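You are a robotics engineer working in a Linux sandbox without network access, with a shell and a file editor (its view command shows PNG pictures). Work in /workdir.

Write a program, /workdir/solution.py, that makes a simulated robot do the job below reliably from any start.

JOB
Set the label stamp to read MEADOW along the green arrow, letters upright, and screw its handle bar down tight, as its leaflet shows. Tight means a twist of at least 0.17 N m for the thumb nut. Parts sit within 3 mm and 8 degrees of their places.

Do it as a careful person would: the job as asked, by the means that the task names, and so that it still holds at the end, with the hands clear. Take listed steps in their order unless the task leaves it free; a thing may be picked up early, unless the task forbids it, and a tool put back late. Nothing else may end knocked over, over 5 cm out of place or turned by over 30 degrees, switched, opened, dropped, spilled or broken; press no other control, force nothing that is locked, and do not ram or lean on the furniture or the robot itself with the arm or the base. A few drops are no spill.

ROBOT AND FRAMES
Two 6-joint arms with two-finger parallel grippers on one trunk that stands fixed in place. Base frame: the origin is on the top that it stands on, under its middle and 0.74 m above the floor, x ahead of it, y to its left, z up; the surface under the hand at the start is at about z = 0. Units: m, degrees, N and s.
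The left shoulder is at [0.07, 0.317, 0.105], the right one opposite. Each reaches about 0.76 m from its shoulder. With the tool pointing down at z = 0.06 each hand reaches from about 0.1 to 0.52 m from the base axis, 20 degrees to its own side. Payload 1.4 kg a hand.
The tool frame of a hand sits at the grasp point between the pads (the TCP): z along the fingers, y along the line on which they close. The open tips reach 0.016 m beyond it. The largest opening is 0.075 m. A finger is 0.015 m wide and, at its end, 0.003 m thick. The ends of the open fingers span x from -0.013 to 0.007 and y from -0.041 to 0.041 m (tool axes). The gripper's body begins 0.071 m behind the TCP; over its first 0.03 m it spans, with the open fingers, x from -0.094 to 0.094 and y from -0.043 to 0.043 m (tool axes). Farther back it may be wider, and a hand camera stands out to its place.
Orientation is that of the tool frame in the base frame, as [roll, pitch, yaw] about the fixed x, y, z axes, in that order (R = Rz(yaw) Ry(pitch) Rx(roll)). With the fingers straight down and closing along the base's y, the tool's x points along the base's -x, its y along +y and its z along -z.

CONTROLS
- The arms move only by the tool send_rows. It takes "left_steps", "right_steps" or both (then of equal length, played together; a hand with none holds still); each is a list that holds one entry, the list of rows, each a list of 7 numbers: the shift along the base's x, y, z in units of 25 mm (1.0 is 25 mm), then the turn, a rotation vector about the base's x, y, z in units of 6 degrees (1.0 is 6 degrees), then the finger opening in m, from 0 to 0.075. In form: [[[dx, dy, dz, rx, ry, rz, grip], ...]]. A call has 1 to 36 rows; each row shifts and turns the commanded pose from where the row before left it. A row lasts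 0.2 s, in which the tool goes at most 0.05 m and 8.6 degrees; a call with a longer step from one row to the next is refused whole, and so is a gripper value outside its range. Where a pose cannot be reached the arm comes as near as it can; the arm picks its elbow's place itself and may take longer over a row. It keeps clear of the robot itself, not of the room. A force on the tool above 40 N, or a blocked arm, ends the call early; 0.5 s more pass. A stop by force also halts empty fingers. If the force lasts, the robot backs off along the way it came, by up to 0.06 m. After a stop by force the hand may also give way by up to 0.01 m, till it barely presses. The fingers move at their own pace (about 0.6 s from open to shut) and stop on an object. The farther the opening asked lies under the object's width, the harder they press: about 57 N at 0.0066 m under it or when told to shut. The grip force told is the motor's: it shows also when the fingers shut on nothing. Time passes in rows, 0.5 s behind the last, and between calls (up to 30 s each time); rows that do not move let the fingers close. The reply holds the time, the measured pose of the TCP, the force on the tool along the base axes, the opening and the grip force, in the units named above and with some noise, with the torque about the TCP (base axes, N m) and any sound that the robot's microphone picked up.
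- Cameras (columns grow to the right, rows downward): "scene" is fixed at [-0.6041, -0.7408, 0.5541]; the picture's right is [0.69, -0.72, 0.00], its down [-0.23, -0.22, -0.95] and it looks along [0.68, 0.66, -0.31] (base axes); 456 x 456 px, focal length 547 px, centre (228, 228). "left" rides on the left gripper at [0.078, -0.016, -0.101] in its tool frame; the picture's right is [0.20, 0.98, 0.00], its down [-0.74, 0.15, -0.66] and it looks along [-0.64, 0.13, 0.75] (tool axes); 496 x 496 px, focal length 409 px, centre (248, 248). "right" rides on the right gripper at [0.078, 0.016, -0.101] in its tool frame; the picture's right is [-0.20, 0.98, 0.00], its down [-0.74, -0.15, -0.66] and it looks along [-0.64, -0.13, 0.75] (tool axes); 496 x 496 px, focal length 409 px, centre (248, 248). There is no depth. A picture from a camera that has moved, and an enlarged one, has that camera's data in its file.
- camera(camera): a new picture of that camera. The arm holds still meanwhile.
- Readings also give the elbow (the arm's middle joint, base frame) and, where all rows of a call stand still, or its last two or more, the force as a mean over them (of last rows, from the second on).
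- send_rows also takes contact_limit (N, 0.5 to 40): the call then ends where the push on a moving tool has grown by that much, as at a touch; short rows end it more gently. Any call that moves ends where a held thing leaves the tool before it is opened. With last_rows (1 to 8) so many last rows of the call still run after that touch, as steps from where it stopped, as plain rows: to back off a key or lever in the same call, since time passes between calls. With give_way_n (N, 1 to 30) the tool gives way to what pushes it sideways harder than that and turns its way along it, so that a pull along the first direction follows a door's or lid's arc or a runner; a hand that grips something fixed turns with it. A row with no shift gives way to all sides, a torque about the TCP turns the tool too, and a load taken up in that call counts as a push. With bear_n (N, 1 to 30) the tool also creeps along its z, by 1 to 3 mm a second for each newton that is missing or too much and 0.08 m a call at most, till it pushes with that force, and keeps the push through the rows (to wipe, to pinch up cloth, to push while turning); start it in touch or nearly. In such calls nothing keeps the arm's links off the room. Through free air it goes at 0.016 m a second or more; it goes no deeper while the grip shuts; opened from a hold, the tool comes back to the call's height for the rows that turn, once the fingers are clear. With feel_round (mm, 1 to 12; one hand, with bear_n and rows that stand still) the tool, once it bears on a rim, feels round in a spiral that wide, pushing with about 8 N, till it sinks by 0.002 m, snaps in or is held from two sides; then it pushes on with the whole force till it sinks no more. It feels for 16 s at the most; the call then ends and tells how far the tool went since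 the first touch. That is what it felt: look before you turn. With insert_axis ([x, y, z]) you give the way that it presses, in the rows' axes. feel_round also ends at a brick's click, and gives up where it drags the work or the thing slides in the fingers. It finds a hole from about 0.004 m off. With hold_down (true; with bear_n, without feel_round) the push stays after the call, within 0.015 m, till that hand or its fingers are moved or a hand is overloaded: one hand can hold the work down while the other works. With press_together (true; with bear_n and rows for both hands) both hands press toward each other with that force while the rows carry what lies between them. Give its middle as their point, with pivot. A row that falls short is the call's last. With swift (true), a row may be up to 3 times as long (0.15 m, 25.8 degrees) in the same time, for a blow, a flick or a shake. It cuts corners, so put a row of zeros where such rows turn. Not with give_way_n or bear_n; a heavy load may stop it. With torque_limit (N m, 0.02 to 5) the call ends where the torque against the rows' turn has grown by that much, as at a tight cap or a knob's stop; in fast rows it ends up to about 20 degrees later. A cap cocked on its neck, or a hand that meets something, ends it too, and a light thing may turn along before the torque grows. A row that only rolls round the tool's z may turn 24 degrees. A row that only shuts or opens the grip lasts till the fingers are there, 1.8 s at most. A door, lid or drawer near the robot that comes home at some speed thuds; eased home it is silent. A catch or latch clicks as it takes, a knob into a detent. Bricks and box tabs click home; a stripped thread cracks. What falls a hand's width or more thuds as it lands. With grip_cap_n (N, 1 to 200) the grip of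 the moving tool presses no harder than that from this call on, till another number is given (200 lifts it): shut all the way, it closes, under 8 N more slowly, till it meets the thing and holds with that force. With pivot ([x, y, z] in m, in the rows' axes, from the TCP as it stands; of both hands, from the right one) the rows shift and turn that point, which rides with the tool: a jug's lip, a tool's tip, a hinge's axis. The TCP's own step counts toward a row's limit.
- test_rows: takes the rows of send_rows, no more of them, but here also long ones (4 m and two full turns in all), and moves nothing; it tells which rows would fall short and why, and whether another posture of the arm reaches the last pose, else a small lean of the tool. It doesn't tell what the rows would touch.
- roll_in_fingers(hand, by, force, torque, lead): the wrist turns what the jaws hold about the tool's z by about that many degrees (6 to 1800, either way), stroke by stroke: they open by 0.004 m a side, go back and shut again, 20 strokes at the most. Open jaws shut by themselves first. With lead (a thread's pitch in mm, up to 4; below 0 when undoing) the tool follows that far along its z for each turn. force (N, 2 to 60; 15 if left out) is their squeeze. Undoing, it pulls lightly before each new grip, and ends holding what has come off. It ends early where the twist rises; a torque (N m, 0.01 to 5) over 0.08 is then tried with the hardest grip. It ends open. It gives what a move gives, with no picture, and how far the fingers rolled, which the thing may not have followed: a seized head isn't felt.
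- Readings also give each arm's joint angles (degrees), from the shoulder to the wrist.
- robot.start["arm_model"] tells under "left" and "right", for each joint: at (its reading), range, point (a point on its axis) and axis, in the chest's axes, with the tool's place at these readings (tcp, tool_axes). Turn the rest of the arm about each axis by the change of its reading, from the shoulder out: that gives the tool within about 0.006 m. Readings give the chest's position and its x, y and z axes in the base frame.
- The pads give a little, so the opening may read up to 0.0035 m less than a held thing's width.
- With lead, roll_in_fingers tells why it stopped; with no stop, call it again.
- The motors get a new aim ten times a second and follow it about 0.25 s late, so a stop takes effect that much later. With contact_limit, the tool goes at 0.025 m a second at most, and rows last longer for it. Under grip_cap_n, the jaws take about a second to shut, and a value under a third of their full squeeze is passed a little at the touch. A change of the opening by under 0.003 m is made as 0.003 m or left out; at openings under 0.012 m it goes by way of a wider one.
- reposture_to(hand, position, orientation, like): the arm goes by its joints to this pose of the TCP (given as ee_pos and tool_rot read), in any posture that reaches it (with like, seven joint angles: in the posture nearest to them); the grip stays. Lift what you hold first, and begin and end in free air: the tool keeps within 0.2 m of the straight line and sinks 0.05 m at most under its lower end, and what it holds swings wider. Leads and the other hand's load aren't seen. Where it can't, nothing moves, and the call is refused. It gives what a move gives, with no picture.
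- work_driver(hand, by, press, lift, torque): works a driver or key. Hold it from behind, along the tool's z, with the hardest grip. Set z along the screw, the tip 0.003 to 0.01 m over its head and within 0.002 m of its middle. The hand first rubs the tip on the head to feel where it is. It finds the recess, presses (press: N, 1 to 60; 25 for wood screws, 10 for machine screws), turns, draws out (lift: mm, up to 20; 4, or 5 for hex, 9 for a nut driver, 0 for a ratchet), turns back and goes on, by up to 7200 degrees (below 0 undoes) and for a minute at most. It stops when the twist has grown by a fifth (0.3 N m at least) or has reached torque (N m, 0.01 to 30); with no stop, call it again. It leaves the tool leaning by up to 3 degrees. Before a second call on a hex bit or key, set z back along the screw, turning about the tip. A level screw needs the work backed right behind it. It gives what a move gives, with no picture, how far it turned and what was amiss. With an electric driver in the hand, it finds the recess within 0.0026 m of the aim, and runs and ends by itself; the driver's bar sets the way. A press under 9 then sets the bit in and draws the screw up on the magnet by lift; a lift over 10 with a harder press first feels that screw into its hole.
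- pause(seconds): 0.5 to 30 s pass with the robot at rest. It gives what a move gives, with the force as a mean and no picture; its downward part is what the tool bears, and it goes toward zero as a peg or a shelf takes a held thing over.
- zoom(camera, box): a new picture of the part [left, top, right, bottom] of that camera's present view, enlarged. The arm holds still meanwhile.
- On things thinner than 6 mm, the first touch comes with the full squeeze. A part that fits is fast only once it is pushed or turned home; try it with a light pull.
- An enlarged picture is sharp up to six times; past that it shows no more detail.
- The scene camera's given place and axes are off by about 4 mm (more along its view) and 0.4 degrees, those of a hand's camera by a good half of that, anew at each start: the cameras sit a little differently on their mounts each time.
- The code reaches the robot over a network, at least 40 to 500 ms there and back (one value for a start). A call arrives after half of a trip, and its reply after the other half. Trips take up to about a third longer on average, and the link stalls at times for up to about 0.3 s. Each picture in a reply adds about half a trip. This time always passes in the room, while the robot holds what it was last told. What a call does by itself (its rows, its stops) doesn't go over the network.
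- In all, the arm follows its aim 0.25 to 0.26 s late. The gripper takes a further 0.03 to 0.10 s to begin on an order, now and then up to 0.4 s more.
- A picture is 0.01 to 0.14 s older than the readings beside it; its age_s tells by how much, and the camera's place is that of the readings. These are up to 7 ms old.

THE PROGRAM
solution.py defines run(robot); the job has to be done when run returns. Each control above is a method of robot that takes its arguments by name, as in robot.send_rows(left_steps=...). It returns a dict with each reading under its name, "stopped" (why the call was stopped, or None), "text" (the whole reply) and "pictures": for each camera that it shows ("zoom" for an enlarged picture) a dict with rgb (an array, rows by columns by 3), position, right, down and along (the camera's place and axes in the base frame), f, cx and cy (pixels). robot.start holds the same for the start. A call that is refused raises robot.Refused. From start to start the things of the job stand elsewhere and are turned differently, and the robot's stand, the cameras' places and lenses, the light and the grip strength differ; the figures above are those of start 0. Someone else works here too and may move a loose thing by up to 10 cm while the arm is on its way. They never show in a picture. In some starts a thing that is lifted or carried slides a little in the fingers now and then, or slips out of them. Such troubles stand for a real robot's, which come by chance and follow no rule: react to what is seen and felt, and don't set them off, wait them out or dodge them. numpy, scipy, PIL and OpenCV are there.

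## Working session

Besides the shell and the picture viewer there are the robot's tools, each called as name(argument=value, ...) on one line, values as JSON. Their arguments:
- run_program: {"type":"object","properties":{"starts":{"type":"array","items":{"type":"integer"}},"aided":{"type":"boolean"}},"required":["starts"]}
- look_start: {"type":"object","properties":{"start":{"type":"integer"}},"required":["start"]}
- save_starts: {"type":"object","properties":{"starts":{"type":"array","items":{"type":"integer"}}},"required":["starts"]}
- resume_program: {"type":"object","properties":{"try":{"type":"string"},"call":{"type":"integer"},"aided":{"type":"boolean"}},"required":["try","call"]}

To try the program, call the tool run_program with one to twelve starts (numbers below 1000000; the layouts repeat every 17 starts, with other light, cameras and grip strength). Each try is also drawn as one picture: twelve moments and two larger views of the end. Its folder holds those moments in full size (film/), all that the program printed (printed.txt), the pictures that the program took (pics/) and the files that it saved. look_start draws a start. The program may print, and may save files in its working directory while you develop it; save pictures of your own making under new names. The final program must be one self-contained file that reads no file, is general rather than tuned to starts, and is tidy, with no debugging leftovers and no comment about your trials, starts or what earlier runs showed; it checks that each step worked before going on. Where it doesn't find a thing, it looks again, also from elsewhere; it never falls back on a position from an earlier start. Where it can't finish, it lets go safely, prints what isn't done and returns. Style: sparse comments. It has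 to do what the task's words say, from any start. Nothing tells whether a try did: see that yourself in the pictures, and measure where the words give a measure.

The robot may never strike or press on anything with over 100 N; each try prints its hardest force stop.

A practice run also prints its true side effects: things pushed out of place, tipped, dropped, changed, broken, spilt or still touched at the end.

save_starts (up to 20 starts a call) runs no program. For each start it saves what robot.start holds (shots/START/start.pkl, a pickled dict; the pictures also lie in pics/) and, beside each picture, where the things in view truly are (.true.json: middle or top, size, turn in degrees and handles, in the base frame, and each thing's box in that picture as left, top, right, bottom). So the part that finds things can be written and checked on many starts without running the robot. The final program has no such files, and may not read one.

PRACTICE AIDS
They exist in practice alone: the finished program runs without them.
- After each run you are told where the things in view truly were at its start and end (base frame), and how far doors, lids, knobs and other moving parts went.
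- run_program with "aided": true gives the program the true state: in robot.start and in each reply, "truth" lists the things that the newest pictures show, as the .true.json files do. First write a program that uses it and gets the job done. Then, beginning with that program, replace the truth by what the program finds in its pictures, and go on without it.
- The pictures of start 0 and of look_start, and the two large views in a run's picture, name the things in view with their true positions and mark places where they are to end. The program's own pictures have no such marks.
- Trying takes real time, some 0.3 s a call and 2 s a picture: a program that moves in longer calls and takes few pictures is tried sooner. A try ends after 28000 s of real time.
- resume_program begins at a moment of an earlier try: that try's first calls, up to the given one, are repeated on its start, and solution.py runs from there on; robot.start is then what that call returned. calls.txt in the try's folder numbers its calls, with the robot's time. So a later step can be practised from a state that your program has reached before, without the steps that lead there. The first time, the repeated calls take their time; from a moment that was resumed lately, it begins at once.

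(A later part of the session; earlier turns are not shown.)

```bash
cd /workdir; cat src/0_base.py src/3_arm.py
```

```text
"""Sets the label stamp to MEADOW, lays the handle bar on its studs and screws both thumb nuts tight."""
import re
from collections import Counter

import cv2
import numpy as np
from scipy.spatial import ConvexHull
from scipy.spatial.transform import Rotation

MM = 0.001
DEG = np.pi / 180
EX, EY, EZ = np.eye(3)
DOWN = np.diag([-1.0, 1.0, -1.0])


class Setback(Exception):
    """A step did not work; the job looks again and retries."""


# ---------------------------------------------------------------- geometry

def rot(w):
    return cv2.Rodrigues(np.asarray(w, float))[0]


def unrot(R):
    return Rotation.from_matrix(R).as_rotvec()


def rx(deg):
    return rot(EX * deg * DEG)


def ry(deg):
    return rot(EY * deg * DEG)


def rz(deg):
    return rot(EZ * deg * DEG)


def pose(R=np.eye(3), p=(0, 0, 0)):
    T = np.eye(4)
    T[:3, :3], T[:3, 3] = R, p
    return T


def shift(x=0.0, y=0.0, z=0.0):
    return pose(p=(x, y, z))


def about(point, R):
    return pose(R, point - R @ point)


def inv(T):
    return pose(T[:3, :3].T, -T[:3, :3].T @ T[:3, 3])


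def carry(T, P):
    return np.asarray(P) @ T[:3, :3].T + T[:3, 3]


def nudge(X, d):
    return X @ pose(rot(d[3:]), d[:3])


def gap(A, B):
    D = inv(A) @ B
    return np.r_[D[:3, 3], unrot(D[:3, :3])]


def apart(A, B):
    """Distance in m and angle in degrees between two poses."""
    d = gap(A, B)
    return norm(d[:3]), norm(d[3:]) / DEG


def norm(v):
    return np.linalg.norm(v, axis=-1)


def bearing(v):
    return np.arctan2(v[1], v[0]) / DEG


def corners(x, y, z):
    return np.array([[a, b, c] for a in x for b in y for c in z], float)


def ring(r, z, x=0.0, n=16):
    a = np.arange(n) * 2 * np.pi / n
    return np.c_[x + r * np.cos(a), r * np.sin(a), np.full(n, float(z))]


def rect(x0, x1, y0, y1, z):
    return np.array([[x0, y0, z], [x1, y0, z], [x1, y1, z], [x0, y1, z]], float)


class Chain:
    """One arm's kinematics. Angles: base, shoulder, elbow, wrist pitch, wrist yaw, roll; 0 with the tool down."""
    USED = [0, 1, 3, 4, 5, 6]
    ZERO = np.array([0, 0, 90, 90, 90, 0.0])
    AXES = np.array([EZ, EY, EY, EY, EX, EZ])

    def __init__(self, start, hand):
        model, chest = start["arm_model"][hand], np.array(start["chest position"])
        at, span, point, axis = (np.array(model[k], float)[self.USED] for k in ("at", "range", "point", "axis"))
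        T, points, axes = np.eye(4), [], []
        for a, p, d in zip(axis, point + chest, self.ZERO - at):
            points.append(carry(T, p))
            axes.append(T[:3, :3] @ a)
            T = T @ about(p, rot(a / norm(a) * d * DEG))
        sign = np.sign((np.array(axes) * self.AXES).sum(1))
        self.low, self.high = np.sort((span - self.ZERO[:, None]) * sign[:, None], axis=1).T
        self.low[2] = max(self.low[2], -62)  # a straighter elbow no longer holds its aim
        self.points = np.array(points)
        self.points[:, 1] = self.points[0, 1]
        self.points[4:, 0], self.points[4:, 2] = points[5][0], points[4][2]
        self.tcp = carry(T, np.array(model["tcp"]) + chest)
        self.tcp[1] = self.points[0, 1]
        self.base = self.points[0] * [1, 1, 0]

    def fk(self, q):
        T = np.eye(4)
        for a, p, d in zip(self.AXES, self.points, q):
            T = T @ about(p, rot(a * d * DEG))
        return T @ pose(DOWN, self.tcp)

    def ik(self, T):
        """Takes one pose or an array of them; gives NaN out of reach."""
        R = T[..., :3, :3] @ DOWN
        x, y, z = np.moveaxis(T[..., :3, 3] - R @ (self.tcp - self.points[4]) - self.base, -1, 0)
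        base = np.arctan2(y, x)
        c, s = np.cos(base)[..., None], np.sin(base)[..., None]
        out, across = c * R[..., 0, :] + s * R[..., 1, :], c * R[..., 1, :] - s * R[..., 0, :]
        pitch = np.arctan2(out[..., 2], R[..., 2, 2])
        yaw, roll = -np.arcsin(np.clip(across[..., 2], -1, 1)), np.arctan2(across[..., 0], across[..., 1])
        shoulder, elbow, wrist, centre = (self.points[1:5] - self.base) @ [1j, 0, 1]
        d = z + 1j * np.hypot(x, y) - (centre - wrist) * np.exp(1j * pitch) - shoulder
        upper, fore = elbow - shoulder, wrist - elbow
        a, b, c = abs(upper), abs(fore), abs(d)
        with np.errstate(invalid="ignore"):
            q1 = np.angle(d / upper) - np.arccos((a * a + c * c - b * b) / (2 * a * c))
            q2 = np.arccos((c * c - a * a - b * b) / (2 * a * b)) - np.angle(fore / upper)
        return np.stack([base, q1, q2, pitch - q1 - q2, yaw, roll], -1) / DEG

    def margin(self, q):
        return np.nan_to_num(np.minimum(q - self.low, self.high - q).min(-1), nan=-90)


# ---------------------------------------------------------------- what is known about arms and things

class Belief:
    """A Kalman filter over the errors of both arms and the poses of the things."""

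    def __init__(self):
        self.x, self.P = np.zeros(0), np.zeros((0, 0))

    def add(self, sigma):
        part = slice(len(self.x), len(self.x) + len(sigma))
        self.x, self.P = np.pad(self.x, (0, len(sigma))), np.pad(self.P, (0, len(sigma)))
        self.fade(part, 0, sigma)
        return part

    def fade(self, part, keep, sigma):
        self.x[part] *= keep
        self.P[part] *= keep
        self.P[:, part] *= keep
        self.P[part, part] += np.diag(np.square(sigma))

    def expect(self, arm, thing):
        """The thing's pose in the arm's camera, and how that depends on the state."""
        X = inv(arm.camera()) @ thing.pose
        H = np.zeros((6, len(self.x)))
        for i in np.r_[arm.part, thing.part, thing.carrier.part if thing.carrier else slice(0)]:
            self.x[i] += 1e-5
            H[:, i] = gap(X, inv(arm.camera()) @ thing.pose) / 1e-5
            self.x[i] -= 1e-5
        return X, H

    def surprise(self, arm, thing, seen, noise):
        X, H = self.expect(arm, thing)
        e = gap(X, seen)
        return e @ np.linalg.solve(H @ self.P @ H.T + noise, e)

    def update(self, arm, thing, seen, noise):
        before = self.x.copy()
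        for _ in range(2):
            X, H = self.expect(arm, thing)
            K = np.linalg.solve(H @ self.P @ H.T + noise, H @ self.P).T
            self.x = before + K @ (gap(X, seen) + H @ (self.x - before))
        A = np.eye(len(self.x)) - K @ H
        self.P = A @ self.P @ A.T + K @ noise @ K.T


class Thing:
    def __init__(self, belief, name, kind, shape, hue=0j):
        self.belief, self.name, self.kind, self.shape, self.hue = belief, name, kind, shape, hue
        self.part, self.home, self.last = belief.add(np.ones(6)), None, None
        self.carrier, self.shunned = None, 0
        self.points = np.vstack([solid.points for solid in shape.solids])
        self.middle = (self.points.min(0) + self.points.max(0)) / 2
        self.radius = norm(self.points - self.middle).max()
        self.bulk = np.vstack([self.points * [u, 1, 1] for u in np.linspace(1, 0, int(self.radius / 0.012) + 1)])

    @property
    def known(self):
        return self.carrier.known if self.carrier else self.home is not None

    @property
    def pose(self):
        d, X = self.belief.x[self.part], self.carrier.pose @ self.home if self.carrier else self.home
        return pose(rot(d[3:]) @ X[:3, :3], X[:3, 3] + d[:3])

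    @property
    def seat(self):
        return inv(self.carrier.pose) @ self.pose

    @property
    def centre(self):
        return carry(self.pose, self.middle)

    def put(self, X, across, turn, height=0.2 * MM, tilt=0.1, carrier=None):
        """Gives the thing a pose and its doubts; with a carrier, in the carrier's frame."""
        self.lose(self.last)
        self.home, self.carrier = X, carrier
        self.belief.fade(self.part, 0, [across, across, height, tilt * DEG, tilt * DEG, turn * DEG])
        if carrier:
            carrier.shape.riders[self.shape] = X

    def loosen(self, across, turn, height=0.0, tilt=0.0):
        self.belief.fade(self.part, 1, [across, across, height, tilt * DEG, tilt * DEG, turn * DEG])

    def lose(self, last):
        if self.carrier:
            del self.carrier.shape.riders[self.shape]
        self.last, self.home, self.carrier = last, None, None

    def rests(self):
        """The ways in which the thing can rest on the table, its middle over the origin; upright first."""
        turns = [rx(0), rx(90), rx(-90), ry(90), ry(-90), rx(180)][:{"block": 6, "nut": 6, "bar": 3}.get(self.kind, 1)]
        return [self.flat(pose(R, -R @ self.middle)) for R in turns]

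    def flat(self, X):
        """The nearest pose in which the thing rests on the table."""
        k = np.abs(X[2, :3]).argmax()
        up = X[:3, k] * np.sign(X[2, k])
        lean = np.cross(up, EZ)
        X = about(carry(X, self.middle), rot(lean * np.arccos(min(up[2], 1)) / (norm(lean) + 1e-12))) @ X
        return shift(z=-carry(X, self.points)[:, 2].min()) @ X


# ---------------------------------------------------------------- one arm with its hand and camera

class Arm:
    # Joint offsets, sag, play and passing errors in degrees; then the base's pose and the hand's turn.
    DOUBT = np.r_[1.0, 1.5, 1.5, 2.0, 2.0, 2.0, 0, 0.7, 0.7, 0.5, 0.5, 0, 0.15, 0.05, 0.05, 0.1, 0.1, 0.1,
                  [2 * MM] * 3, [0.2 * DEG] * 3, [0.25 * DEG] * 3, [0.15] * 6]
    WIDE = 0.075

    def __init__(self, robot, hand, belief):
        self.robot, self.hand, self.belief = robot, hand, belief
        self.chain, self.part = Chain(robot.start, hand), belief.add(self.DOUBT)
        self.side = np.sign(self.chain.base[1])
        # How far each joint trails its aim when it moves up and when it moves down.
        self.lag = np.array([[0.42, 1.2, 0.85, 0.65, 0.85, 0.8], [-0.42, -1.45, -1.1, -0.65, -0.85, -0.8]])
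        self.q, self.aim, self.slack, self.trim = None, None, np.zeros(6), np.zeros((2, 6))
        self.opening, self.load, self.hold, self.tuned = self.WIDE, None, None, False
        self.note(robot.start)
        self.view = View(robot.start["pictures"][hand])
        self.mount = inv(self.chain.fk(self.q)) @ self.view.told

    def note(self, reply):
        R = Rotation.from_euler("xyz", reply[self.hand + "_tool_rot"], degrees=True).as_matrix()
        self.width, self.twist = reply[self.hand + "_grip_width"], reply[self.hand + "_wrist_torque"][2]
        self.posture = reply[self.hand + "_joint angles"]
        self.moved_to(self.chain.ik(pose(R, reply[self.hand + "_ee_pos"])))
        return reply

    def moved_to(self, q):
        if self.q is not None:
            self.slack = np.clip(self.slack + (q - self.q) / 0.3, -1, 1)
            keep = np.exp(-norm(q - self.q) / 30)
            passing = slice(self.part.stop - 6, self.part.stop)
            self.belief.fade(passing, keep, self.DOUBT[-6:] * np.sqrt(1 - keep ** 2))
        self.q = q

    def bend(self, q):
        x = self.belief.x[self.part]
        upper, fore, tool = np.moveaxis(np.cumsum(q[..., 1:4], -1), -1, 0) * DEG
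        weight = np.stack([0 * tool, np.sin(upper) + 0.6 * np.cos(fore), np.cos(fore), np.sin(tool),
                           np.sin(q[..., 4] * DEG), 0 * tool], -1)
        return x[:6] + x[6:12] * weight + x[12:18] * self.slack + x[27:]

    def ends(self):
        x = self.belief.x[self.part]
        return shift(*x[18:21]) @ about(self.chain.base, rot(x[21:24])), pose(rot(x[24:27]))

    def tool(self, q=None):
        """Where the tool truly is at these readings."""
        q = self.q if q is None else q
        base, hand = self.ends()
        return base @ self.chain.fk(q + self.bend(q)) @ hand

    def joints(self, T):
        base, hand = self.ends()
        q = self.chain.ik(inv(base) @ T @ inv(hand))
        return q - self.bend(q - self.bend(q))

    def camera(self):
        return self.tool() @ self.mount

    def see(self, box=None):
        if box is None:
            return View(self.robot.camera(camera=self.hand)["pictures"][self.hand])
        return View(self.robot.zoom(camera=self.hand, box=box)["pictures"]["zoom"])

    def find_mount(self):
        """Places the camera on the hand by the outline of the open fingers."""
        view, shape, told = self.see(), fingers_shape(self.width), inv(self.mount)
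        X = pose(told[:3, :3], slide(view, shape, [told], 22)[0][1][:3, 3])
        fit = Fit([view], shape, X, told, np.diag([3 * MM] * 3 + [0.1 * DEG] * 3) ** 2, (10, 6, 4, 3, 2))
        if fit.share > 0.75:
            self.mount = inv(fit.X)
        return fit.share > 0.75

    def take_aim(self):
        """Makes the commanded pose known again after the robot has stopped or moved by itself."""
        self.aim = np.clip(self.q, self.chain.low + 1, self.chain.high - 1)
        T = self.chain.fk(self.aim)
        angles = Rotation.from_matrix(T[:3, :3]).as_euler("xyz", degrees=True).tolist()
        self.note(self.robot.reposture_to(hand=self.hand, position=T[:3, 3].tolist(), orientation=angles, like=self.posture))

    def steps(self, aims):
        """The shift and turn from each aim to the next, in the units of a row."""
        if self.aim is None:
            self.take_aim()
        poses = [self.chain.fk(q) for q in (self.aim, *aims)]
        return [np.r_[(B - A)[:3, 3] / 0.025, unrot(B[:3, :3] @ A[:3, :3].T) / DEG / 6] for A, B in zip(poses, poses[1:])]

    def barred(self, path):
        """Which postures of this path the robot would stop short of, to keep clear of itself."""
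        rows = [step.tolist() + [self.opening] for step in self.steps(path)]
        short = re.search(r"fall short: row ([\d, ]+)", self.robot.test_rows(**{self.hand + "_steps": [rows]})["text"])
        return [int(n) - 1 for n in re.findall(r"\d+", short[1])] if short else []

    def cramped(self, T):
        """A cost for working at T: inf if the robot's body or other arm is in the way, a little if it nearly is."""
        inward = [0.014 * d / norm(d) for d in np.array([self.chain.base - T[:3, 3], -T[:3, 3]]) * [1, 1, 0]]
        near = self.joints(np.array([shift(*d) @ T for d in (0 * EZ, -0.007 * EZ, *inward)]))
        barred = self.barred([*np.linspace(self.q, self.rise(T, 0.05)[-1], 7)[1:], *near[self.chain.margin(near) > 0]])
        return np.inf if {5, 6} & set(barred) else 5.0 * any(i > 6 for i in barred)

    def send(self, aims, **options):
        aims, rows = np.clip(aims, self.chain.low + 0.3, self.chain.high - 0.3), []
        for step in self.steps(aims):
            n = int(max(norm(step[:3]) / 1.9, norm(step[3:]) / 1.4)) + 1
            rows += [(step / n).tolist() + [self.opening]] * n
        self.aim = aims[-1]
        return all(self.play(rows[i:i + 36], **options) for i in range(0, len(rows), 36))

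    def play(self, rows, **options):
        """False if the rows ended at the torque limit that was asked for."""
        reply = self.note(self.robot.send_rows(**{self.hand + "_steps": [rows]}, **options))
        stopped = reply["stopped"] or ("fell short" if "out of reach" in reply["text"] else "")
        if stopped:
            self.aim = None
            if "torque_limit" not in options or "torque" not in stopped:
                raise Setback(f"the {self.hand} arm {stopped}")
        return not stopped

    def ahead(self, path):
        """Aims that lead each joint along the path by its friction, and the way in which each last moves."""
        aims, at, way = [], self.q, np.zeros(6)
        for q in path:
            moves = np.abs(q - at) > 0.04
            way, at = np.where(moves, np.sign(q - at), way), np.where(moves, q, at)
            aims.append(at + (way > 0) * self.lag[0] + (way < 0) * self.lag[1])
        return aims, way

    def follow(self, path, pace=0.04, press=False, **options):
        path = np.vstack([self.q, path])
        steps = [apart(self.chain.fk(a), self.chain.fk(b)) for a, b in zip(path, path[1:])]
        cost = np.c_[np.array(steps) / [pace, 200 * pace], np.abs(np.diff(path, axis=0)) / (200 * pace)].max(1)
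        cost = np.r_[0, np.cumsum(cost + 1e-6)]
        t = np.linspace(0, 1, int(1.4 * cost[-1]) + 2)[1:]
        t = cost[-1] * (t - 0.4 * np.sin(2 * np.pi * t) / (2 * np.pi))
        aims, way = self.ahead(np.array([np.interp(t, cost, column) for column in path.T]).T)
        far = np.abs(path[-1] - self.q) > 1.0
        arrived = self.send(aims + [aims[-1]] * 2 + ([] if press else [path[-1]]), **options)
        if not press:
            short = np.clip(path[-1] - self.q, -0.5, 0.5)
            self.lag += 0.15 * short * far * np.array([way > 0, way < 0])
        return arrived

    def line(self, T, start=None):
        A = self.tool() if start is None else start
        turn, (length, angle) = unrot(T[:3, :3] @ A[:3, :3].T), apart(A, T)
        t = np.linspace(0, 1, int(max(length / 0.005, angle / 3)) + 2)[1:]
        path = self.joints(np.array([pose(rot(turn * u) @ A[:3, :3], A[:3, 3] + u * (T - A)[:3, 3]) for u in t]))
        if self.chain.margin(path).min() < -1:
            raise Setback(f"the {self.hand} arm cannot reach")
        return path

    def rise(self, T, height):
        """A path straight up from T, leaning the tool outward only as far as the wrist needs."""
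        axis = np.cross(T[:3, 3] - self.chain.base, EZ)
        leans = np.array([about(T[:3, 3], rot(axis / norm(axis) * a * DEG)) @ T for a in np.arange(0, 50, 0.5)])
        path = []
        for z in np.linspace(0, height, int(height / 0.008) + 2)[1:]:
            q = self.joints(shift(z=z) @ leans)
            margin = np.minimum(self.chain.margin(q), 2.5)
            if margin.max() < 0:
                break
            path.append(q[margin.argmax()])
        return path or [self.joints(T)]

    def miss(self, T, point, q):
        now = self.tool(q)
        return np.r_[carry(T, point) - carry(now, point), unrot(T[:3, :3] @ now[:3, :3].T)]

    def settle(self, T, point, within, above=0.0, tries=7):
        """Fine moves till the point of the tool is on its place in T, or will be once the shoulder sinks by `above`.

        The shoulder and the elbow stick and jump, so they are only used for larger errors. True if nothing had to move.
        """
        for attempt in range(tries):
            e = self.miss(T, point, self.q)
            J = np.array([e - self.miss(T, point, self.q + d) for d in np.eye(6) * 0.1]).T / 0.1
            sink = e[2] / J[2, 1]
            coarse = abs(e[2] + above) > 2.5 * MM
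            if above:
                e = self.miss(T, point, self.q + np.eye(6)[1] * sink)
            coarse |= norm(e[3:5]) > 2.2 * DEG
            if not coarse and norm(e[:2]) < within and abs(e[5]) < 0.5 * DEG + within / 0.1:
                return attempt == 0
            if coarse:
                dq = self.joints(T) - self.q + np.eye(6)[1] * above / J[2, 1]
            else:
                weight = np.array([1 / MM, 1 / MM, 0.2 / MM, 0.15 / DEG, 0.15 / DEG, 1 / DEG])
                A = np.vstack([J * weight[:, None], np.diag([0.1, 0.01 if above else 99, 99, 0.1, 0.1, 0.1])])
                dq = np.linalg.lstsq(A, np.r_[e * weight, np.zeros(6)], rcond=None)[0] * [1, 0, 0, 1, 1, 1]
            if self.chain.margin(self.q + dq) < -1:
                raise Setback(f"the {self.hand} arm cannot reach")
            self.inch(dq)
        return False

    def inch(self, dq):
        """A short move. What a joint fell short by, or went too far, is added to its next one."""
        goal, way = self.q + dq, np.array([dq > 0.03, dq < -0.03])
        aim = goal + ((self.lag + self.trim) * way).sum(0)
        self.send([aim] * 3 + [goal + (self.lag + self.trim).mean(0)])
        short = goal - self.q
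        stuck = np.abs(short) > 0.7 * np.abs(dq)
        self.trim = np.clip(self.trim + way * (0.6 * np.clip(short, -0.4, 0.4) + 0.04 * stuck * np.sign(dq)), -0.6, 0.6)

    def grip(self, opening, **options):
        self.opening = min(float(opening), self.WIDE)
        self.play([[0] * 6 + [self.opening]] * 2, **options)
```

```bash
cd /workdir; cat src/4_plan.py src/5_world.py
```

```text
# ---------------------------------------------------------------- grasps and room

class Grasps:
    """Tool poses in a part's frame, each with the part's width there and whether it can be set in place so."""

    def __init__(self, poses, width, final=True, cost=0.0, force=30):
        self.poses, self.force = np.array(poses), force
        self.width, self.final, self.cost = (np.broadcast_to(v, len(poses)) for v in (width, final, cost))


def tool_pose(heading, lean, point, depth=0.0, aside=0.0):
    """The jaws close along a level axis, about which the tool leans; the fingertips reach `depth` past the point."""
    R = rz(heading) @ ry(-lean) @ DOWN
    return pose(R, point + R @ (np.array([aside, 0, depth]) - TIP))


def options(*ranges):
    return np.array(np.meshgrid(*ranges)).reshape(len(ranges), -1)


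def block_grasps():
    heading, lean, aside = choices = options(range(0, 360, 90), range(-180, 180, 10), (0, 3 * MM))
    across = heading % 180 == 0
    final = across & (abs(lean - 10) <= 20) & ((aside > 0) == ((heading == 180) & (lean < 20)))
    poses = [tool_pose(h, a, 25.5 * MM * EZ, 2 * MM, s) for h, a, s in choices.T]
    return Grasps(poses, np.where(across, 24 * MM, 20 * MM), final, 200 * aside)


def bar_grasps():
    heading, lean = choices = options(range(0, 360, 15), range(-130, 131, 10))
    askew = abs(heading % 180 - 90)
    poses = [tool_pose(h, a, 48 * MM * EZ, 9 * MM) for h, a in choices.T]
    return Grasps(poses, 29.6 * MM, (askew <= 30) & (abs(lean - 15) <= 15), askew / 12, 45)


def nut_grasps():
    _, lean = choices = options(range(0, 360, 15), range(-180, 180, 10))
    poses = [tool_pose(h, a, 9 * MM * EZ, (5 - 2.5 * abs(np.sin(a * DEG))) * MM) for h, a in choices.T]
    return Grasps(poses, 24.6 * MM, abs(lean - 5) <= 5)


GRASPS = {"block": block_grasps(), "bar": bar_grasps(), "nut": nut_grasps()}
PLAY = 0.018


class Ground:
    """Heights of all that stands on the table, grown sideways by a few margins, and the way past the table's rim."""
    CELL, CORNER, SIZE = 0.002, np.array([-0.3, -0.9]), np.array([650, 900])

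    def __init__(self, bodies, rim):
        height, outside = np.zeros(self.SIZE, np.float32), np.ones(self.SIZE, np.uint8)
        for P in sorted(bodies, key=lambda P: P[:, 2].max()):
            self.paint(height, P, float(P[:, 2].max()))
        self.grown = {m: cv2.dilate(height, cv2.getStructuringElement(cv2.MORPH_ELLIPSE, (m + 1, m + 1)))
                      for m in (2, 6, 10, 20)}
        self.paint(outside, rim, 0)
        self.outside = cv2.distanceTransform(outside, cv2.DIST_L2, 3) * self.CELL

    def paint(self, grid, P, value):
        outline = cv2.convexHull(np.int32((P[:, 1::-1] - self.CORNER[::-1]) / self.CELL * 16))
        cv2.fillConvexPoly(grid, outline, value, shift=4)

    def under(self, T, points, grid):
        P = np.float32(points) @ np.float32(T[..., :3, :3]).swapaxes(-1, -2) + np.float32(T[..., None, :3, 3])
        cell = np.clip(np.int32((P[..., :2] - np.float32(self.CORNER)) / self.CELL + 0.5), 0, self.SIZE - 1)
        return P[..., 2], grid[cell[..., 0], cell[..., 1]]

    def room(self, T, points, margin):
        """For each pose in T, the least height of the points over the grown ground."""
        return np.subtract(*self.under(T, points, self.grown[margin])).min(-1)

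    def overhang(self, T, points):
        """How far the points reach past the table as far as it was seen; a wall may stand there."""
        return self.under(T, points, self.outside)[1].max(-1)

    def hand_cost(self, T, opening, camera):
        fingers, body = gripper_points(opening, camera)
        overhang = self.overhang(T, body)
        fits = (self.room(T, fingers, 2) > 1 * MM) & (self.room(T, body, 6) > 4 * MM) & (overhang < 0.07)
        cost = 3.0 * (self.room(T, fingers, 6) < 1 * MM) + 4.0 * (self.room(T, body, 10) < 8 * MM)
        return np.where(fits, cost + 1.5 * (self.room(T, body, 20) < 15 * MM) + 1000 * overhang, np.inf)


def grasp_costs(arms, grasps, poses, ground, lift, slant=0.2):
    """What each grasp costs with the part at each pose: an array by pose, arm and grasp; inf where it is impossible."""
    up = poses[:, 2, :3] @ grasps.poses[:, :3, 1:3].transpose(2, 1, 0)
    i, k = np.nonzero((np.abs(up[0]) < slant) & (up[1] < -0.5))
    T = poses[i] @ grasps.poses[k]
    awkward = (np.arccos(np.clip(-T[:, 2, 2], -1, 1)) / DEG / 18) ** 2 + (T[:, 2, 1] / 0.15) ** 2 + grasps.cost[k]
    costs = np.full((len(poses), len(arms), len(grasps.poses)), np.inf)
    for a, arm in enumerate(arms):
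        q = arm.joints(T)
        margin = np.minimum(arm.chain.margin(q), arm.chain.margin(arm.joints(shift(z=lift) @ T)))
        stretch = np.maximum(q[:, 1] - 55, 0) / 15 + np.maximum(-arm.side * q[:, 0] - 62, 0) / 4
        for width in np.unique(grasps.width):
            ok = np.flatnonzero((margin > 2.5) & (grasps.width[k] == width))
            for part in np.array_split(ok, len(ok) // 2000 + 1):
                cost = ground.hand_cost(T[part], width + PLAY, arm.mount[:3, 3]) + awkward[part]
                costs[i[part], a, k[part]] = cost + 4 / margin[part] + stretch[part]
    return costs


# ---------------------------------------------------------------- looking and moving among the things

class Bench:
    TUCKED = np.array([0, -25, 25, -5, 0, 0.0])

    def __init__(self, robot):
        self.robot, self.belief = robot, Belief()
        self.arms = [Arm(robot, hand, self.belief) for hand in ("left", "right")]
        self.active = self.arms[1]
        self.frame = Thing(self.belief, "stamp frame", "frame", frame_shape())
        self.holder = Thing(self.belief, "letter holder", "holder", holder_shape())
        self.leaflet = Thing(self.belief, "leaflet", "leaflet", leaflet_shape())
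        self.blocks = [Thing(self.belief, "letter " + c, "block", block_shape(c), HUES[c]) for c in WORD]
        self.bar = Thing(self.belief, "handle bar", "bar", bar_shape())
        self.nuts = [Thing(self.belief, f"thumb nut {i}", "nut", nut_shape(), HUES["brass"]) for i in (1, 2)]
        self.parts = [*self.blocks, self.bar, *self.nuts]
        self.things = [self.frame, self.holder, self.leaflet, *self.parts]
        self.rim = np.vstack([ring(0.27, 0) + arm.chain.base for arm in self.arms])

    def standing(self, *but):
        return [t for t in self.things if t.known and t not in but and all(t is not arm.load for arm in self.arms)]

    def ground(self, *but):
        bodies = [carry(t.pose, solid.points) for t in self.standing(*but) for solid in t.shape.solids]
        rim = np.vstack([self.rim, *bodies])
        bodies += [ring(r, z) * MM for r, z in ((47, 45), (36, 85), (20, 600))]
        bodies += [ring(38, 400) * MM + arm.chain.base for arm in self.arms]
        if self.bar.carrier and not self.frame.known:
            bodies.append(ring(0.12, 0.1) + self.frame.last)
        return Ground(bodies, rim)

    def screen(self, arm, views, thing, centre=None):
        """Tells the views what may hide the thing."""
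        camera, tool = inv(arm.camera()), inv(arm.mount)
        blockers = [(solid, tool, 1.5 * MM) for solid in gripper_solids(arm.width)]
        if arm.load and arm.load is not thing:
            blockers += [(solid, tool @ arm.hold, 1.5 * MM) for solid in arm.load.shape.solids]
        for other in self.standing(thing, self.leaflet) if centre is not None else ():
            if norm(other.centre - centre) < other.radius + thing.radius + 0.06 and other.carrier is not thing:
                blockers += [(solid, camera @ other.pose, 0.7 * MM) for solid in other.shape.solids
                             if solid.outside(carry(inv(other.pose), centre)) or thing.radius > 0.05]
        for view in views:
            view.blockers = blockers

    def close_up(self, arm, view, P, radius):
        """An enlarged picture of a ball round the point P in the camera."""
        half = np.clip(view.f * radius / P[2], 42, view.size.min() / 2)
        u, v = np.clip(view.project(P), half, view.size - half)
        return arm.see([int(u - half), int(v - half), int(u + half), int(v + half)])

    def sight(self, arm, thing, views, drift=0.0):
        """Finds the thing near where it is thought to be, and learns from it. It may have shifted by `drift`."""
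        self.screen(arm, views, thing, thing.centre)
        X, H = self.belief.expect(arm, thing)
        loose = H[:, thing.part] * drift * np.array([1, 1, 0, 0, 0, 0.5 / thing.radius])
        spread = H @ self.belief.P @ H.T * 4 + loose @ loose.T + np.diag([0.5 * MM] * 3 + [0.3 * DEG] * 3) ** 2
        upright, middle = X[:3, :3] @ thing.pose[2, :3], carry(X, thing.middle)
        reach = 3 + 1.5 * np.sqrt(np.linalg.eigvalsh(spread[:3, :3])[-1]) * views[0].f / max(middle[2], 0.05)
        doubt, step = min(np.sqrt(spread[3:, 3:].trace()) / DEG, 30), 0.1 / thing.radius
        turns = np.arange(-(doubt // step), doubt // step + 1) * step * DEG
        starts = slide(views[0], thing.shape, [about(middle, rot(upright * a)) @ X for a in turns], reach)
        fits = [Fit(views, thing.shape, Y, X, spread) for Y in [X] + [Y for _, Y in starts[:2]]]
        fit = max(fits, key=lambda fit: fit.share)
        if fit.share < 0.68 or fit.count < (30 if drift else 20):
            return False
        return self.learn(arm, thing, fit, 25 if drift else 60) or (drift > 0 and self.adopt(arm, thing, fit))

    def learn(self, arm, thing, fit, limit):
        """Takes the fit into the belief unless it is too far from what was expected."""
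        noise = np.linalg.inv(fit.info + np.diag([1 / 0.05] * 3 + [1.0] * 3) ** 2)
        seen = nudge(fit.X, noise @ fit.pull)
        if self.belief.surprise(arm, thing, seen, noise) > limit:
            return False
        self.belief.update(arm, thing, seen, noise)
        arm.tuned = True
        return True

    def adopt(self, arm, thing, fit):
        """Gives the thing a new place: flat on the table if the fit allows, else on or against something."""
        X, last = arm.camera() @ fit.X, thing.centre if thing.known else thing.last
        thing.put(thing.flat(X), 0.03, 20)
        if self.learn(arm, thing, fit, 25):
            return True
        thing.put(X, 0.02, 10, 0.02, 10)
        propped = self.ground(thing, self.leaflet).room(X, thing.points, 20)
        if thing in self.parts and last is not None and carry(X, thing.points)[:, 2].min() > -6 * MM and propped < 6 * MM:
            return self.learn(arm, thing, fit, 25)
        thing.lose(last)
        return False

    def check_hold(self, arm):
        """Measures how the load sits in the fingers, and gives the pictures."""
        thing, views = arm.load, [arm.see()]
        self.check_grip(arm)
        X = inv(arm.mount) @ arm.hold
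        if thing.kind != "bar":
            views.append(self.close_up(arm, views[0], carry(X, thing.middle), thing.radius + 0.016))
        self.screen(arm, views, thing)
        across, spread = arm.hold[1, :3], np.zeros((6, 6))
        spread[:3, :3] = (5 * MM) ** 2 * (np.eye(3) - 0.97 * np.outer(across, across))
        spread[3:, 3:] = (3 * DEG) ** 2 * (np.eye(3) + 8 * np.outer(across, across))
        fits = [Fit(views[-1:], thing.shape, X, X, spread, (9, 6, 4, 3, 2, 2))]
        if fits[0].share < 0.85:
            swings = [inv(arm.mount) @ about(TIP / 2, ry(a) @ rz(b)) @ arm.hold
                      for a in range(-40, 41, 5) for b in ((0, -4, 4, -8, 8) if thing.kind == "bar" else (0,))]
            starts = slide(views[-1], thing.shape, swings, 0.1 * views[-1].f)
            fits += [Fit(views[-1:], thing.shape, Y, Y, spread, (14, 9, 6, 4, 3, 2, 2)) for _, Y in starts[:5]]
        fit = max(fits, key=lambda fit: fit.share)
        if fit.share < 0.62:
            raise Setback(f"cannot see how the {thing.name} is held")
        arm.hold = arm.mount @ fit.X
        return views

    def check_grip(self, arm):
        if arm.load and arm.width < 0.008:
            thing, arm.load = arm.load, None
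            thing.lose(carry(arm.tool() @ arm.hold, thing.middle))
            raise Setback(f"the {thing.name} slipped out")

    def swept(self, arm):
        points = list(gripper_points(arm.width if arm.load else max(arm.width, arm.opening), arm.mount[:3, 3]))
        if arm.load:
            points.append(carry(arm.hold, arm.load.bulk))
        return np.vstack(points)

    def travel(self, arm, T, pace=0.04):
        """Goes up, across and down to the tool pose T; with the arm drawn in on the way if need be."""
        ground, points, here = self.ground(), self.swept(arm), arm.tool()
        if arm.chain.margin(arm.joints(T)) < -1:
            raise Setback(f"the {arm.hand} arm cannot reach")
        doubtful = []
        for level in (0.11, 0.14, 0.17, 0.08, 0.05):
            up, down = (arm.rise(A, max(level - carry(A, points)[:, 2].min(), 0.001)) for A in (here, T))
            for tuck in (None, (0, -2, -5, 0), self.TUCKED[1:5], (-15, -5, -5, 0)):
                stops = [up[-1], *([np.r_[q[0], tuck, q[5]] for q in (up[-1], down[-1])] if tuck is not None else ()), down[-1]]
                across = np.vstack([np.linspace(a, b, int(np.abs(b - a).max() / 2) + 2) for a, b in zip(stops, stops[1:])])
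                poses = np.array([arm.tool(q) for q in across])
                room = np.minimum(ground.room(poses, points, 20), ground.room(poses, points, 2) - 0.01)
                overhang = ground.overhang(poses, points)
                fault = (max(min(0.008, room[0] - 0.002, room[-1] - 0.002) - room.min(), 0)
                         + max(overhang.max() - overhang[[0, -1]].max() - 0.003, 0)
                         + max(min(level - 0.01, 0.1) - min(carry(A, points)[:, 2].min() for A in poses), 0))
                way = np.array([*up, *across, *down[::-1], arm.joints(T)])
                if fault or level < 0.1:
                    doubtful.append((fault + 0.004 * (level < 0.1), way))
                elif self.open_way(arm, way):
                    return arm.follow(way, pace)
        for fault, way in sorted(doubtful, key=lambda way: way[0]):
            if fault < 0.012 and self.open_way(arm, way):
                return arm.follow(way, pace / 2)
        raise Setback(f"no free way for the {arm.hand} arm")

    def open_way(self, arm, way):
        length = np.cumsum(np.r_[0, norm(np.diff(way, axis=0))])
        checks = way[np.searchsorted(length, np.linspace(0.03, 0.999, 30) * length[-1])]
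        return (-arm.side * way[:, 0]).max() < 50 or not arm.barred(checks)

    def park(self, arm):
        q = self.TUCKED + [50 * arm.side, 0, 0, 0, 0, 0]
        if np.abs(arm.q - q).max() > 5:
            self.travel(arm, arm.tool(q))

    def use(self, arm):
        self.active = arm
        for other in self.arms:
            if other is not arm:
                self.park(other)
```

```bash
cd /workdir; cat src/7_job.py
```

```text
# ---------------------------------------------------------------- picking up and setting down

class Handler(Finder):
    def stops(self, thing, ground, rests, step=30):
        """Poses in which the thing can be set down on free spots between the arms."""
        grid = np.array([shift(x, y) for x in np.arange(0.14, 0.47, 0.01) for y in np.arange(-0.35, 0.351, 0.01)])
        free = ground.room(grid, np.r_[ring(0.015, 0, n=6), ring(0.03, 0, n=10)], 6) > -1 * MM
        spots = []
        for p in sorted(grid[free & self.bare(grid[:, :3, 3]), :3, 3],
                        key=lambda p: max(norm(p - arm.chain.base) for arm in self.arms)):
            if all(norm(p - s) > 0.045 + 0.3 * abs(p[1]) for s in spots):
                spots.append(p)
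        if not spots:
            raise Setback("no free spot on the table")
        stops = np.array([pose(rz(a), p) @ X for p in spots[:24] for a in range(0, 360, step) for X in rests])
        return stops[ground.room(stops, thing.bulk, 10) > -1 * MM]

    def plan(self, thing, goals, lift):
        """The arm and grasp to pick the thing with, and where it goes: a goal, or a stop on the table for a new grasp."""
        grasps, ground = GRASPS[thing.kind], self.ground(thing)
        here = grasp_costs(self.arms, grasps, thing.pose[None], ground, 0.012, 0.6)[0] + thing.shunned
        there = 1.5 * grasp_costs(self.arms, grasps, goals, self.ground(thing, *self.blocks), lift)
        there[:, :, ~grasps.final] = np.inf
        stops, costs, checked = np.zeros((0, 4, 4)), None, set()
        while len(checked) < 60:
            direct, to_go = here + there.min(0), there.min(0)
            onward = np.full((1, *here.shape), np.inf)
            if direct.min() > 9 and costs is None:
                rests = thing.rests()[:1 if thing.pose[2, 2] > 0.7 else 6]
                stops = self.stops(thing, ground, rests, 90 if thing.kind == "nut" else 30)
                costs = grasp_costs(self.arms, grasps, stops, ground, 0.012)
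            for _ in range(4 if len(stops) else 0):
                onward = costs + 6 + (costs + to_go).min((1, 2), keepdims=True)
                to_go = np.minimum(to_go, onward.min(0))
            total = np.minimum(direct, here + onward.min(0))
            a, k = np.unravel_index(total.argmin(), total.shape)
            if np.isinf(total[a, k]):
                break
            arm, last = self.arms[a], total[a, k] == direct[a, k]
            i = (there if last else onward)[:, a, k].argmin()
            self.use(arm)
            arm.opening = grasps.width[k] + PLAY
            if (a, k) not in checked:
                checked.add((a, k))
                here[a, k] += arm.cramped(thing.pose @ grasps.poses[k])
            elif (a, k, last, i) not in checked:
                checked.add((a, k, last, i))
                (there if last else costs)[i, a, k] += arm.cramped((goals if last else stops)[i] @ grasps.poses[k])
            else:
                return (arm, k, i, None) if last else (arm, k, None, stops[i])
        for other in self.standing(self.frame, self.holder, self.leaflet, thing):
            if norm(other.centre - thing.centre) < 0.1 and not other.carrier:
                other.lose(other.centre)
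        thing.lose(thing.centre)
        raise Setback(f"no grasp brings the {thing.name} to its place")

    def confirm(self, arm, thing, planned):
        if not self.sight(arm, thing, [arm.see()], 0.012):
            thing.lose(carry(planned, thing.middle))
            raise Setback(f"the {thing.name} is not where it was")
        distance, angle = apart(planned, thing.pose)
        if distance > 0.012 or angle > 8:
            raise Setback(f"the {thing.name} has moved")

    def pick(self, arm, thing, k):
        grasps, planned = GRASPS[thing.kind], thing.pose
        grasp, width = grasps.poses[k], grasps.width[k]
        self.use(arm)
        arm.opening = width + PLAY
        self.travel(arm, arm.tool(arm.rise(planned @ grasp, 0.04)[-1]))
        self.confirm(arm, thing, planned)
        tried = np.outer([a is arm for a in self.arms], norm((grasps.poses - grasp).reshape(-1, 16)) < 0.3)
        thing.shunned = thing.shunned + 2.0 * tried
        T = thing.pose @ grasp
        arm.follow([*arm.rise(T, 0.025)[::-1], arm.joints(T)], 0.012)
        self.confirm(arm, thing, planned)
        arm.settle(thing.pose @ grasp, TIP / 2, 0.9 * MM)
        arm.grip(0, grip_cap_n=grasps.force)
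        if not width - 0.006 < arm.width < width + 0.004:
            thing.lose(thing.centre)
            raise Setback(f"missed the {thing.name}")
        arm.load, arm.hold = thing, inv(arm.tool()) @ thing.pose
        arm.hold[1, 3] -= carry(arm.hold, thing.middle)[1]
        arm.follow(arm.rise(arm.tool(), 0.03), 0.012)
        self.check_hold(arm)
        thing.shunned = thing.shunned - 2.0 * tried

    def release(self, arm):
        thing, arm.load = arm.load, None
        if thing:
            thing.put(arm.tool() @ arm.hold, 3 * MM, 4, 2 * MM, 3)
        arm.grip(max(arm.width, 0.024) + 0.016)
        arm.follow(arm.rise(arm.tool(), 0.033), 0.012)

    def set_down(self, arm, X, sure=True):
        thing = arm.load
        self.travel(arm, arm.tool(arm.rise(X @ inv(arm.hold), 0.03)[-1]))
        try:
            self.check_hold(arm)
        except Setback:
            if sure or not arm.load:
                raise
        T = X @ inv(arm.hold)
        T[2, 3] += max(2 * MM - carry(T, self.swept(arm)[:-len(thing.bulk)])[:, 2].min(), 0)
        arm.follow([*arm.rise(T, 0.02)[::-1], *arm.line(shift(z=-3 * MM) @ T, T)], 0.006, press=True)
        self.release(arm)
        thing.put(thing.flat(thing.pose), 3 * MM, 4)
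        self.confirm(arm, thing, thing.pose)

    def put_aside(self, arm):
        thing, ground = arm.load, self.ground()
        stops = self.stops(thing, ground, thing.rests())
        costs = grasp_costs([arm], Grasps([inv(arm.hold)], arm.width), stops, ground, 0.012, 0.6)[:, 0, 0]
        costs += 5 * (stops[:, 2, 2] < 0.7) + 10 * norm(stops[:, :3, 3] - arm.tool()[:3, 3])
        if not np.isfinite(costs).any():
            raise Setback(f"nowhere to put the {thing.name}")
        self.set_down(arm, stops[costs.argmin()], False)

    def free_hands(self):
        """After a setback: sets down what a hand still holds, and lifts the open hand off."""
        arm = self.active
        arm.note(self.robot.pause(seconds=1))
        try:
            self.check_grip(arm)
        except Setback:
            pass
        if arm.load:
            self.put_aside(arm)
        elif not arm.opening:
            self.release(arm)

    def fetch(self, thing, places, lift):
        """Gets the thing into a hand, in a grasp that reaches one of the places, given in the frame."""
        for _ in range(6):
            arm, k, goal, stop = self.plan(thing, self.frame.pose @ places, lift)
            self.pick(arm, thing, k)
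            if stop is None:
                return arm, places[goal]
            self.set_down(arm, stop)
        raise Setback(f"found no good grasp of the {thing.name}")


# ---------------------------------------------------------------- the job

class Job(Handler):
    # The torque reading at which a nut is left; it includes the wrist's friction.
    TIGHT = 0.33
    NUT_SEAT = (COLLAR_TOP + BAR_THICK) * MM

    def __init__(self, robot):
        super().__init__(robot)
        self.proofread, self.tight = False, []

    def see_stamp(self, arm, views):
        """Takes the frame, and the bar once it is on, as landmarks."""
        return any([self.sight(arm, t, views) for t in (self.frame, self.bar) if t is self.frame or t.carrier])

    def sits(self, arm, thing, place, view, height):
        """Whether the thing shows on this place in the frame; if so, it is taken to ride there from now on."""
        thing.put(place, 0.6 * MM, 3, 4 * MM, 3, self.frame)
        if self.sight(arm, thing, self.with_close_up(arm, thing, view)[-1:]):
            d = gap(place, thing.seat)
            if norm(d[:2]) < 2 * MM and abs(d[2]) < height and norm(d[3:5] if thing.kind == "nut" else d[3:]) < 6 * DEG:
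                return True
        thing.lose(thing.centre)
        return False

    def with_close_up(self, arm, thing, view):
        P = carry(inv(arm.camera()), thing.centre)
        return [view] if thing is self.bar else [view, self.close_up(arm, view, P, thing.radius + 0.016)]

    def line_up(self, arm, entry, clear, within):
        """Holds the load just over its entry pose, given in the frame, so that the shoulder alone lowers it there."""
        def target():
            return self.frame.pose @ entry @ inv(arm.hold)

        self.travel(arm, arm.tool(arm.rise(target(), clear)[-1]))
        for attempt in range(6):
            if not self.see_stamp(arm, self.check_hold(arm)):
                self.frame.loosen(2 * MM, 1)
                raise Setback("cannot make out the frame")
            if attempt == 0:
                arm.follow(arm.line(shift(z=5 * MM) @ target()), 0.008)
            if arm.settle(target(), arm.hold[:3, 3], within * (1 + attempt / 4), 5 * MM) and attempt:
                break
        return target()

    def push(self, arm, T, depth):
        """Lowers the load from over its entry at T by depth and presses it home; gives how far short it stays."""
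        point, home = arm.hold[:3, 3], shift(z=-depth) @ T
        q = arm.q.copy()
        while arm.miss(T, point, q)[2] < 3 * MM:
            q[1] += 0.05
        arm.follow([q, *arm.line(shift(z=-8 * MM) @ home, arm.tool(q))], 0.004, press=True)
        for size in (0.8, 1.5, 2.2):
            if -arm.miss(home, point, arm.q)[2] < 2 * MM:
                break
            aim, turn = arm.aim, np.linspace(0, 4 * np.pi, 17)
            arm.send([aim + size * np.array([0, 0.4, 0, np.sin(a), np.cos(a), 2 * np.sin(a / 2)]) for a in turn] + [aim])
        self.frame.loosen(0.7 * MM, 0.3)
        self.check_hold(arm)
        return (inv(self.frame.pose) @ arm.tool() @ arm.hold)[2, 3]

    def insert(self, thing, places, depth, clear, height=1.6 * MM):
        """Brings the thing down by depth onto one of the places, given in the frame, and checks that it sits there."""
        self.find([self.frame, thing])
        place = min(places, key=lambda place: sum(apart(self.frame.pose @ place, thing.pose)))
        if apart(self.frame.pose @ place, thing.pose)[0] < 0.008:
            if self.inspect([(thing, place)], height):
                return
            self.find([thing])
        arm, place = self.fetch(thing, places, depth + 0.008)
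        for _ in range(3):
            T = self.line_up(arm, shift(z=depth) @ place, clear, 0.5 * MM)
            if self.push(arm, T, depth) < place[2, 3] + 4 * MM:
                break
            arm.follow(arm.rise(arm.tool(), 0.025), 0.008)
        else:
            raise Setback(f"the {thing.name} does not go in")
        self.release(arm)
        view = arm.see()
        self.see_stamp(arm, [view])
        if not self.sits(arm, thing, place, view, height):
            raise Setback(f"the {thing.name} does not sit right")

    def inspect(self, seats, height):
        """Looks from up to three places whether each thing sits on its place."""
        used = set()
        for _ in range(3):
            arm = self.go_and_look(sum(self.around((self.frame.pose @ X)[:3, 3], 0.04) for _, X in seats), used)
            view = arm.see()
            if self.see_stamp(arm, [view]):
                seats = [(thing, place) for thing, place in seats if not self.sits(arm, thing, place, view, height)]
            if not seats:
                return True
        return False

    def pocket(self, block):
        return shift((self.blocks.index(block) - 2.5) * POCKET_PITCH * MM, 0, -SHANK * MM)

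    def set_letter(self, block):
        self.insert(block, self.pocket(block)[None], SHANK * MM, 0.022)

    def read_word(self):
        self.proofread = self.inspect([(block, self.pocket(block)) for block in self.blocks], 2.2 * MM)

    def set_bar(self):
        places = np.array([pose(rz(a), COLLAR_TOP * MM * EZ) for a in (0, 180)])
        self.insert(self.bar, places, (STUD_TOP - COLLAR_TOP) * MM, 0.015)

    def set_nut(self, nut):
        taken = [np.sign(other.seat[0, 3]) for other in self.nuts if other.carrier]
        places = [pose(rz(a), np.array([side * STUD_X, 0, STUD_TOP - 8]) * MM)
                  for side in (-1, 1) if side not in taken for a in range(0, 360, 15)]
        self.insert(nut, np.array(places), 8 * MM, 0.015, 4 * MM)

    def circle(self, nut):
        """The arm that can go farthest round the nut, and its tool poses there in clockwise order."""
        ground, choices = self.ground(nut), []
        for lean in (0, 10, 20, 30):
            poses = np.array([tool_pose(-h, lean, 9 * MM * EZ, 4.5 * MM) for h in range(0, 360, 4)])
            costs = grasp_costs(self.arms, Grasps(poses, 24.6 * MM), self.upright(nut)[None], ground, 0.01)[0]
            for arm, blocked in zip(self.arms, np.isinf(costs)):
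                order = np.roll(np.arange(len(poses)), -blocked.argmax())
                arc = max(np.split(order, np.flatnonzero(blocked[order])), key=len)[3:-2]
                choices.append((len(arc) * (1 - lean / 45) + 5 * (arm is self.active), arm, poses[arc]))
        _, arm, poses = max(choices, key=lambda choice: choice[0])
        if len(poses) < 12:
            raise Setback(f"cannot turn the {nut.name}")
        return arm, poses

    def see_nut(self, arm, nut):
        """Measures how far down its stud the nut is."""
        self.frame.loosen(0.5 * MM, 0.2)
        nut.loosen(0.15 * MM, 0, 0.6 * MM, 0.5)
        views = self.with_close_up(arm, nut, arm.see())
        self.see_stamp(arm, views)
        if not self.sight(arm, nut, views[-1:]):
            nut.lose(nut.centre)
            raise Setback(f"the {nut.name} is not on its stud")

    def upright(self, nut):
        return pose(self.frame.pose[:3, :3], nut.pose[:3, 3])

    def screw(self, nut):
        """Runs the nut down in long, light strokes, then tightens it in short ones with a hard grip."""
        arm, grasps = self.circle(nut)
        self.use(arm)
        arm.opening, snug = 0.042, nut in self.tight
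        rolls = arm.joints(self.upright(nut) @ grasps)[:, 5]
        middle = min(np.abs(rolls - 16).argmin(), len(grasps) - 9)
        T = self.upright(nut) @ grasps[middle if snug else 0]
        self.travel(arm, arm.tool(arm.rise(T, 0.025)[-1]))
        self.see_nut(arm, nut)
        for _ in range(50):
            path, first = arm.joints(self.upright(nut) @ grasps), middle if snug else 0
            at = np.abs(path[:, 5] - arm.q[5]).argmin()
            arm.follow(path[np.linspace(at, first, abs(at - first) + 1).round().astype(int)], 0.04 if at != first else 0.01)
            self.see_nut(arm, nut)
            arm.settle(self.upright(nut) @ grasps[first], 0.7 * TIP, 1.0 * MM)
            arm.grip(0, grip_cap_n=50 if snug else 10)
            if not 0.02 < arm.width < 0.028:
                raise Setback(f"missed the {nut.name}")
            path, down = arm.joints(self.upright(nut) @ grasps), nut.seat[2, 3] < self.NUT_SEAT + 2 * MM
            if snug:
                twist = self.tighten(arm, arm.joints(self.upright(nut) @ grasps[first:first + 9]))
            else:
                twist = arm.twist if arm.follow(path, torque_limit=0.1) else 0.2
            arm.grip(0.042)
            if snug and twist >= self.TIGHT:
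                self.release(arm)
                if not down:
                    raise Setback(f"the {nut.name} jams before it is down")
                return self.tight.append(nut)
            snug = down and twist > 0.12
        raise Setback(f"the {nut.name} does not tighten")

    def tighten(self, arm, path):
        """Turns on in small steps till two readings in a row are high enough; gives the last twist."""
        steps = np.linspace(0, len(path) - 1, 2 * len(path) - 1)[1:]
        path = np.array([np.interp(steps, range(len(path)), column) for column in (path - path[0] + arm.q).T]).T
        for aim in arm.ahead(path)[0]:
            arm.send([aim] * 2)
            twist = arm.twist
            if twist >= self.TIGHT:
                arm.note(self.robot.pause(seconds=0.5))
                twist = (twist + arm.twist) / 2
            if twist >= self.TIGHT or arm.width < 0.0215:
                break
        return twist

    def left_to_do(self):
        """The open steps in their order, as (words, action, arguments)."""
        steps = [(not self.surveyed, "finding the parts", self.survey)]
        steps += [(not b.carrier, f"setting the {b.name}", self.set_letter, b) for b in self.blocks]
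        steps += [(not self.proofread, "checking the word", self.read_word),
                  (not self.bar.carrier, "laying the handle bar on", self.set_bar)]
        for nut in self.nuts:
            steps += [(not nut.carrier, f"putting the {nut.name} on", self.set_nut, nut),
                      (nut not in self.tight, f"tightening the {nut.name}", self.screw, nut)]
        if self.tight:
            first = self.tight[0]
            steps += [(self.tight.count(first) < 2, f"checking that the {first.name} is still tight", self.screw, first)]
        return [step[1:] for step in steps if step[0]]

    def attempt(self, action, *arguments):
        try:
            action(*arguments)
            return True
        except (Setback, self.robot.Refused) as setback:
            print("Setback:", setback)
            for arm in self.arms:
                arm.aim = arm.aim if isinstance(setback, Setback) else None
            return False

    def work(self):
        tries = Counter()
        while self.left_to_do() and not any(arm.load for arm in self.arms):
            words, *step = self.left_to_do()[0]
            tries[words] += 1
            if tries[words] > 12:
                break
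            if not self.attempt(*step):
                any(self.attempt(self.free_hands) for _ in range(3))
        for arm in sorted(self.arms, key=lambda arm: arm is not self.active):
            if arm.load:
                self.attempt(self.release, arm)
            self.attempt(self.park, arm)
        left = [words for words, *_ in self.left_to_do()]
        print("Not done: " + "; ".join(left) if left else "Done: the stamp reads MEADOW and both thumb nuts are tight.")


def run(robot):
    Job(robot).work()
```

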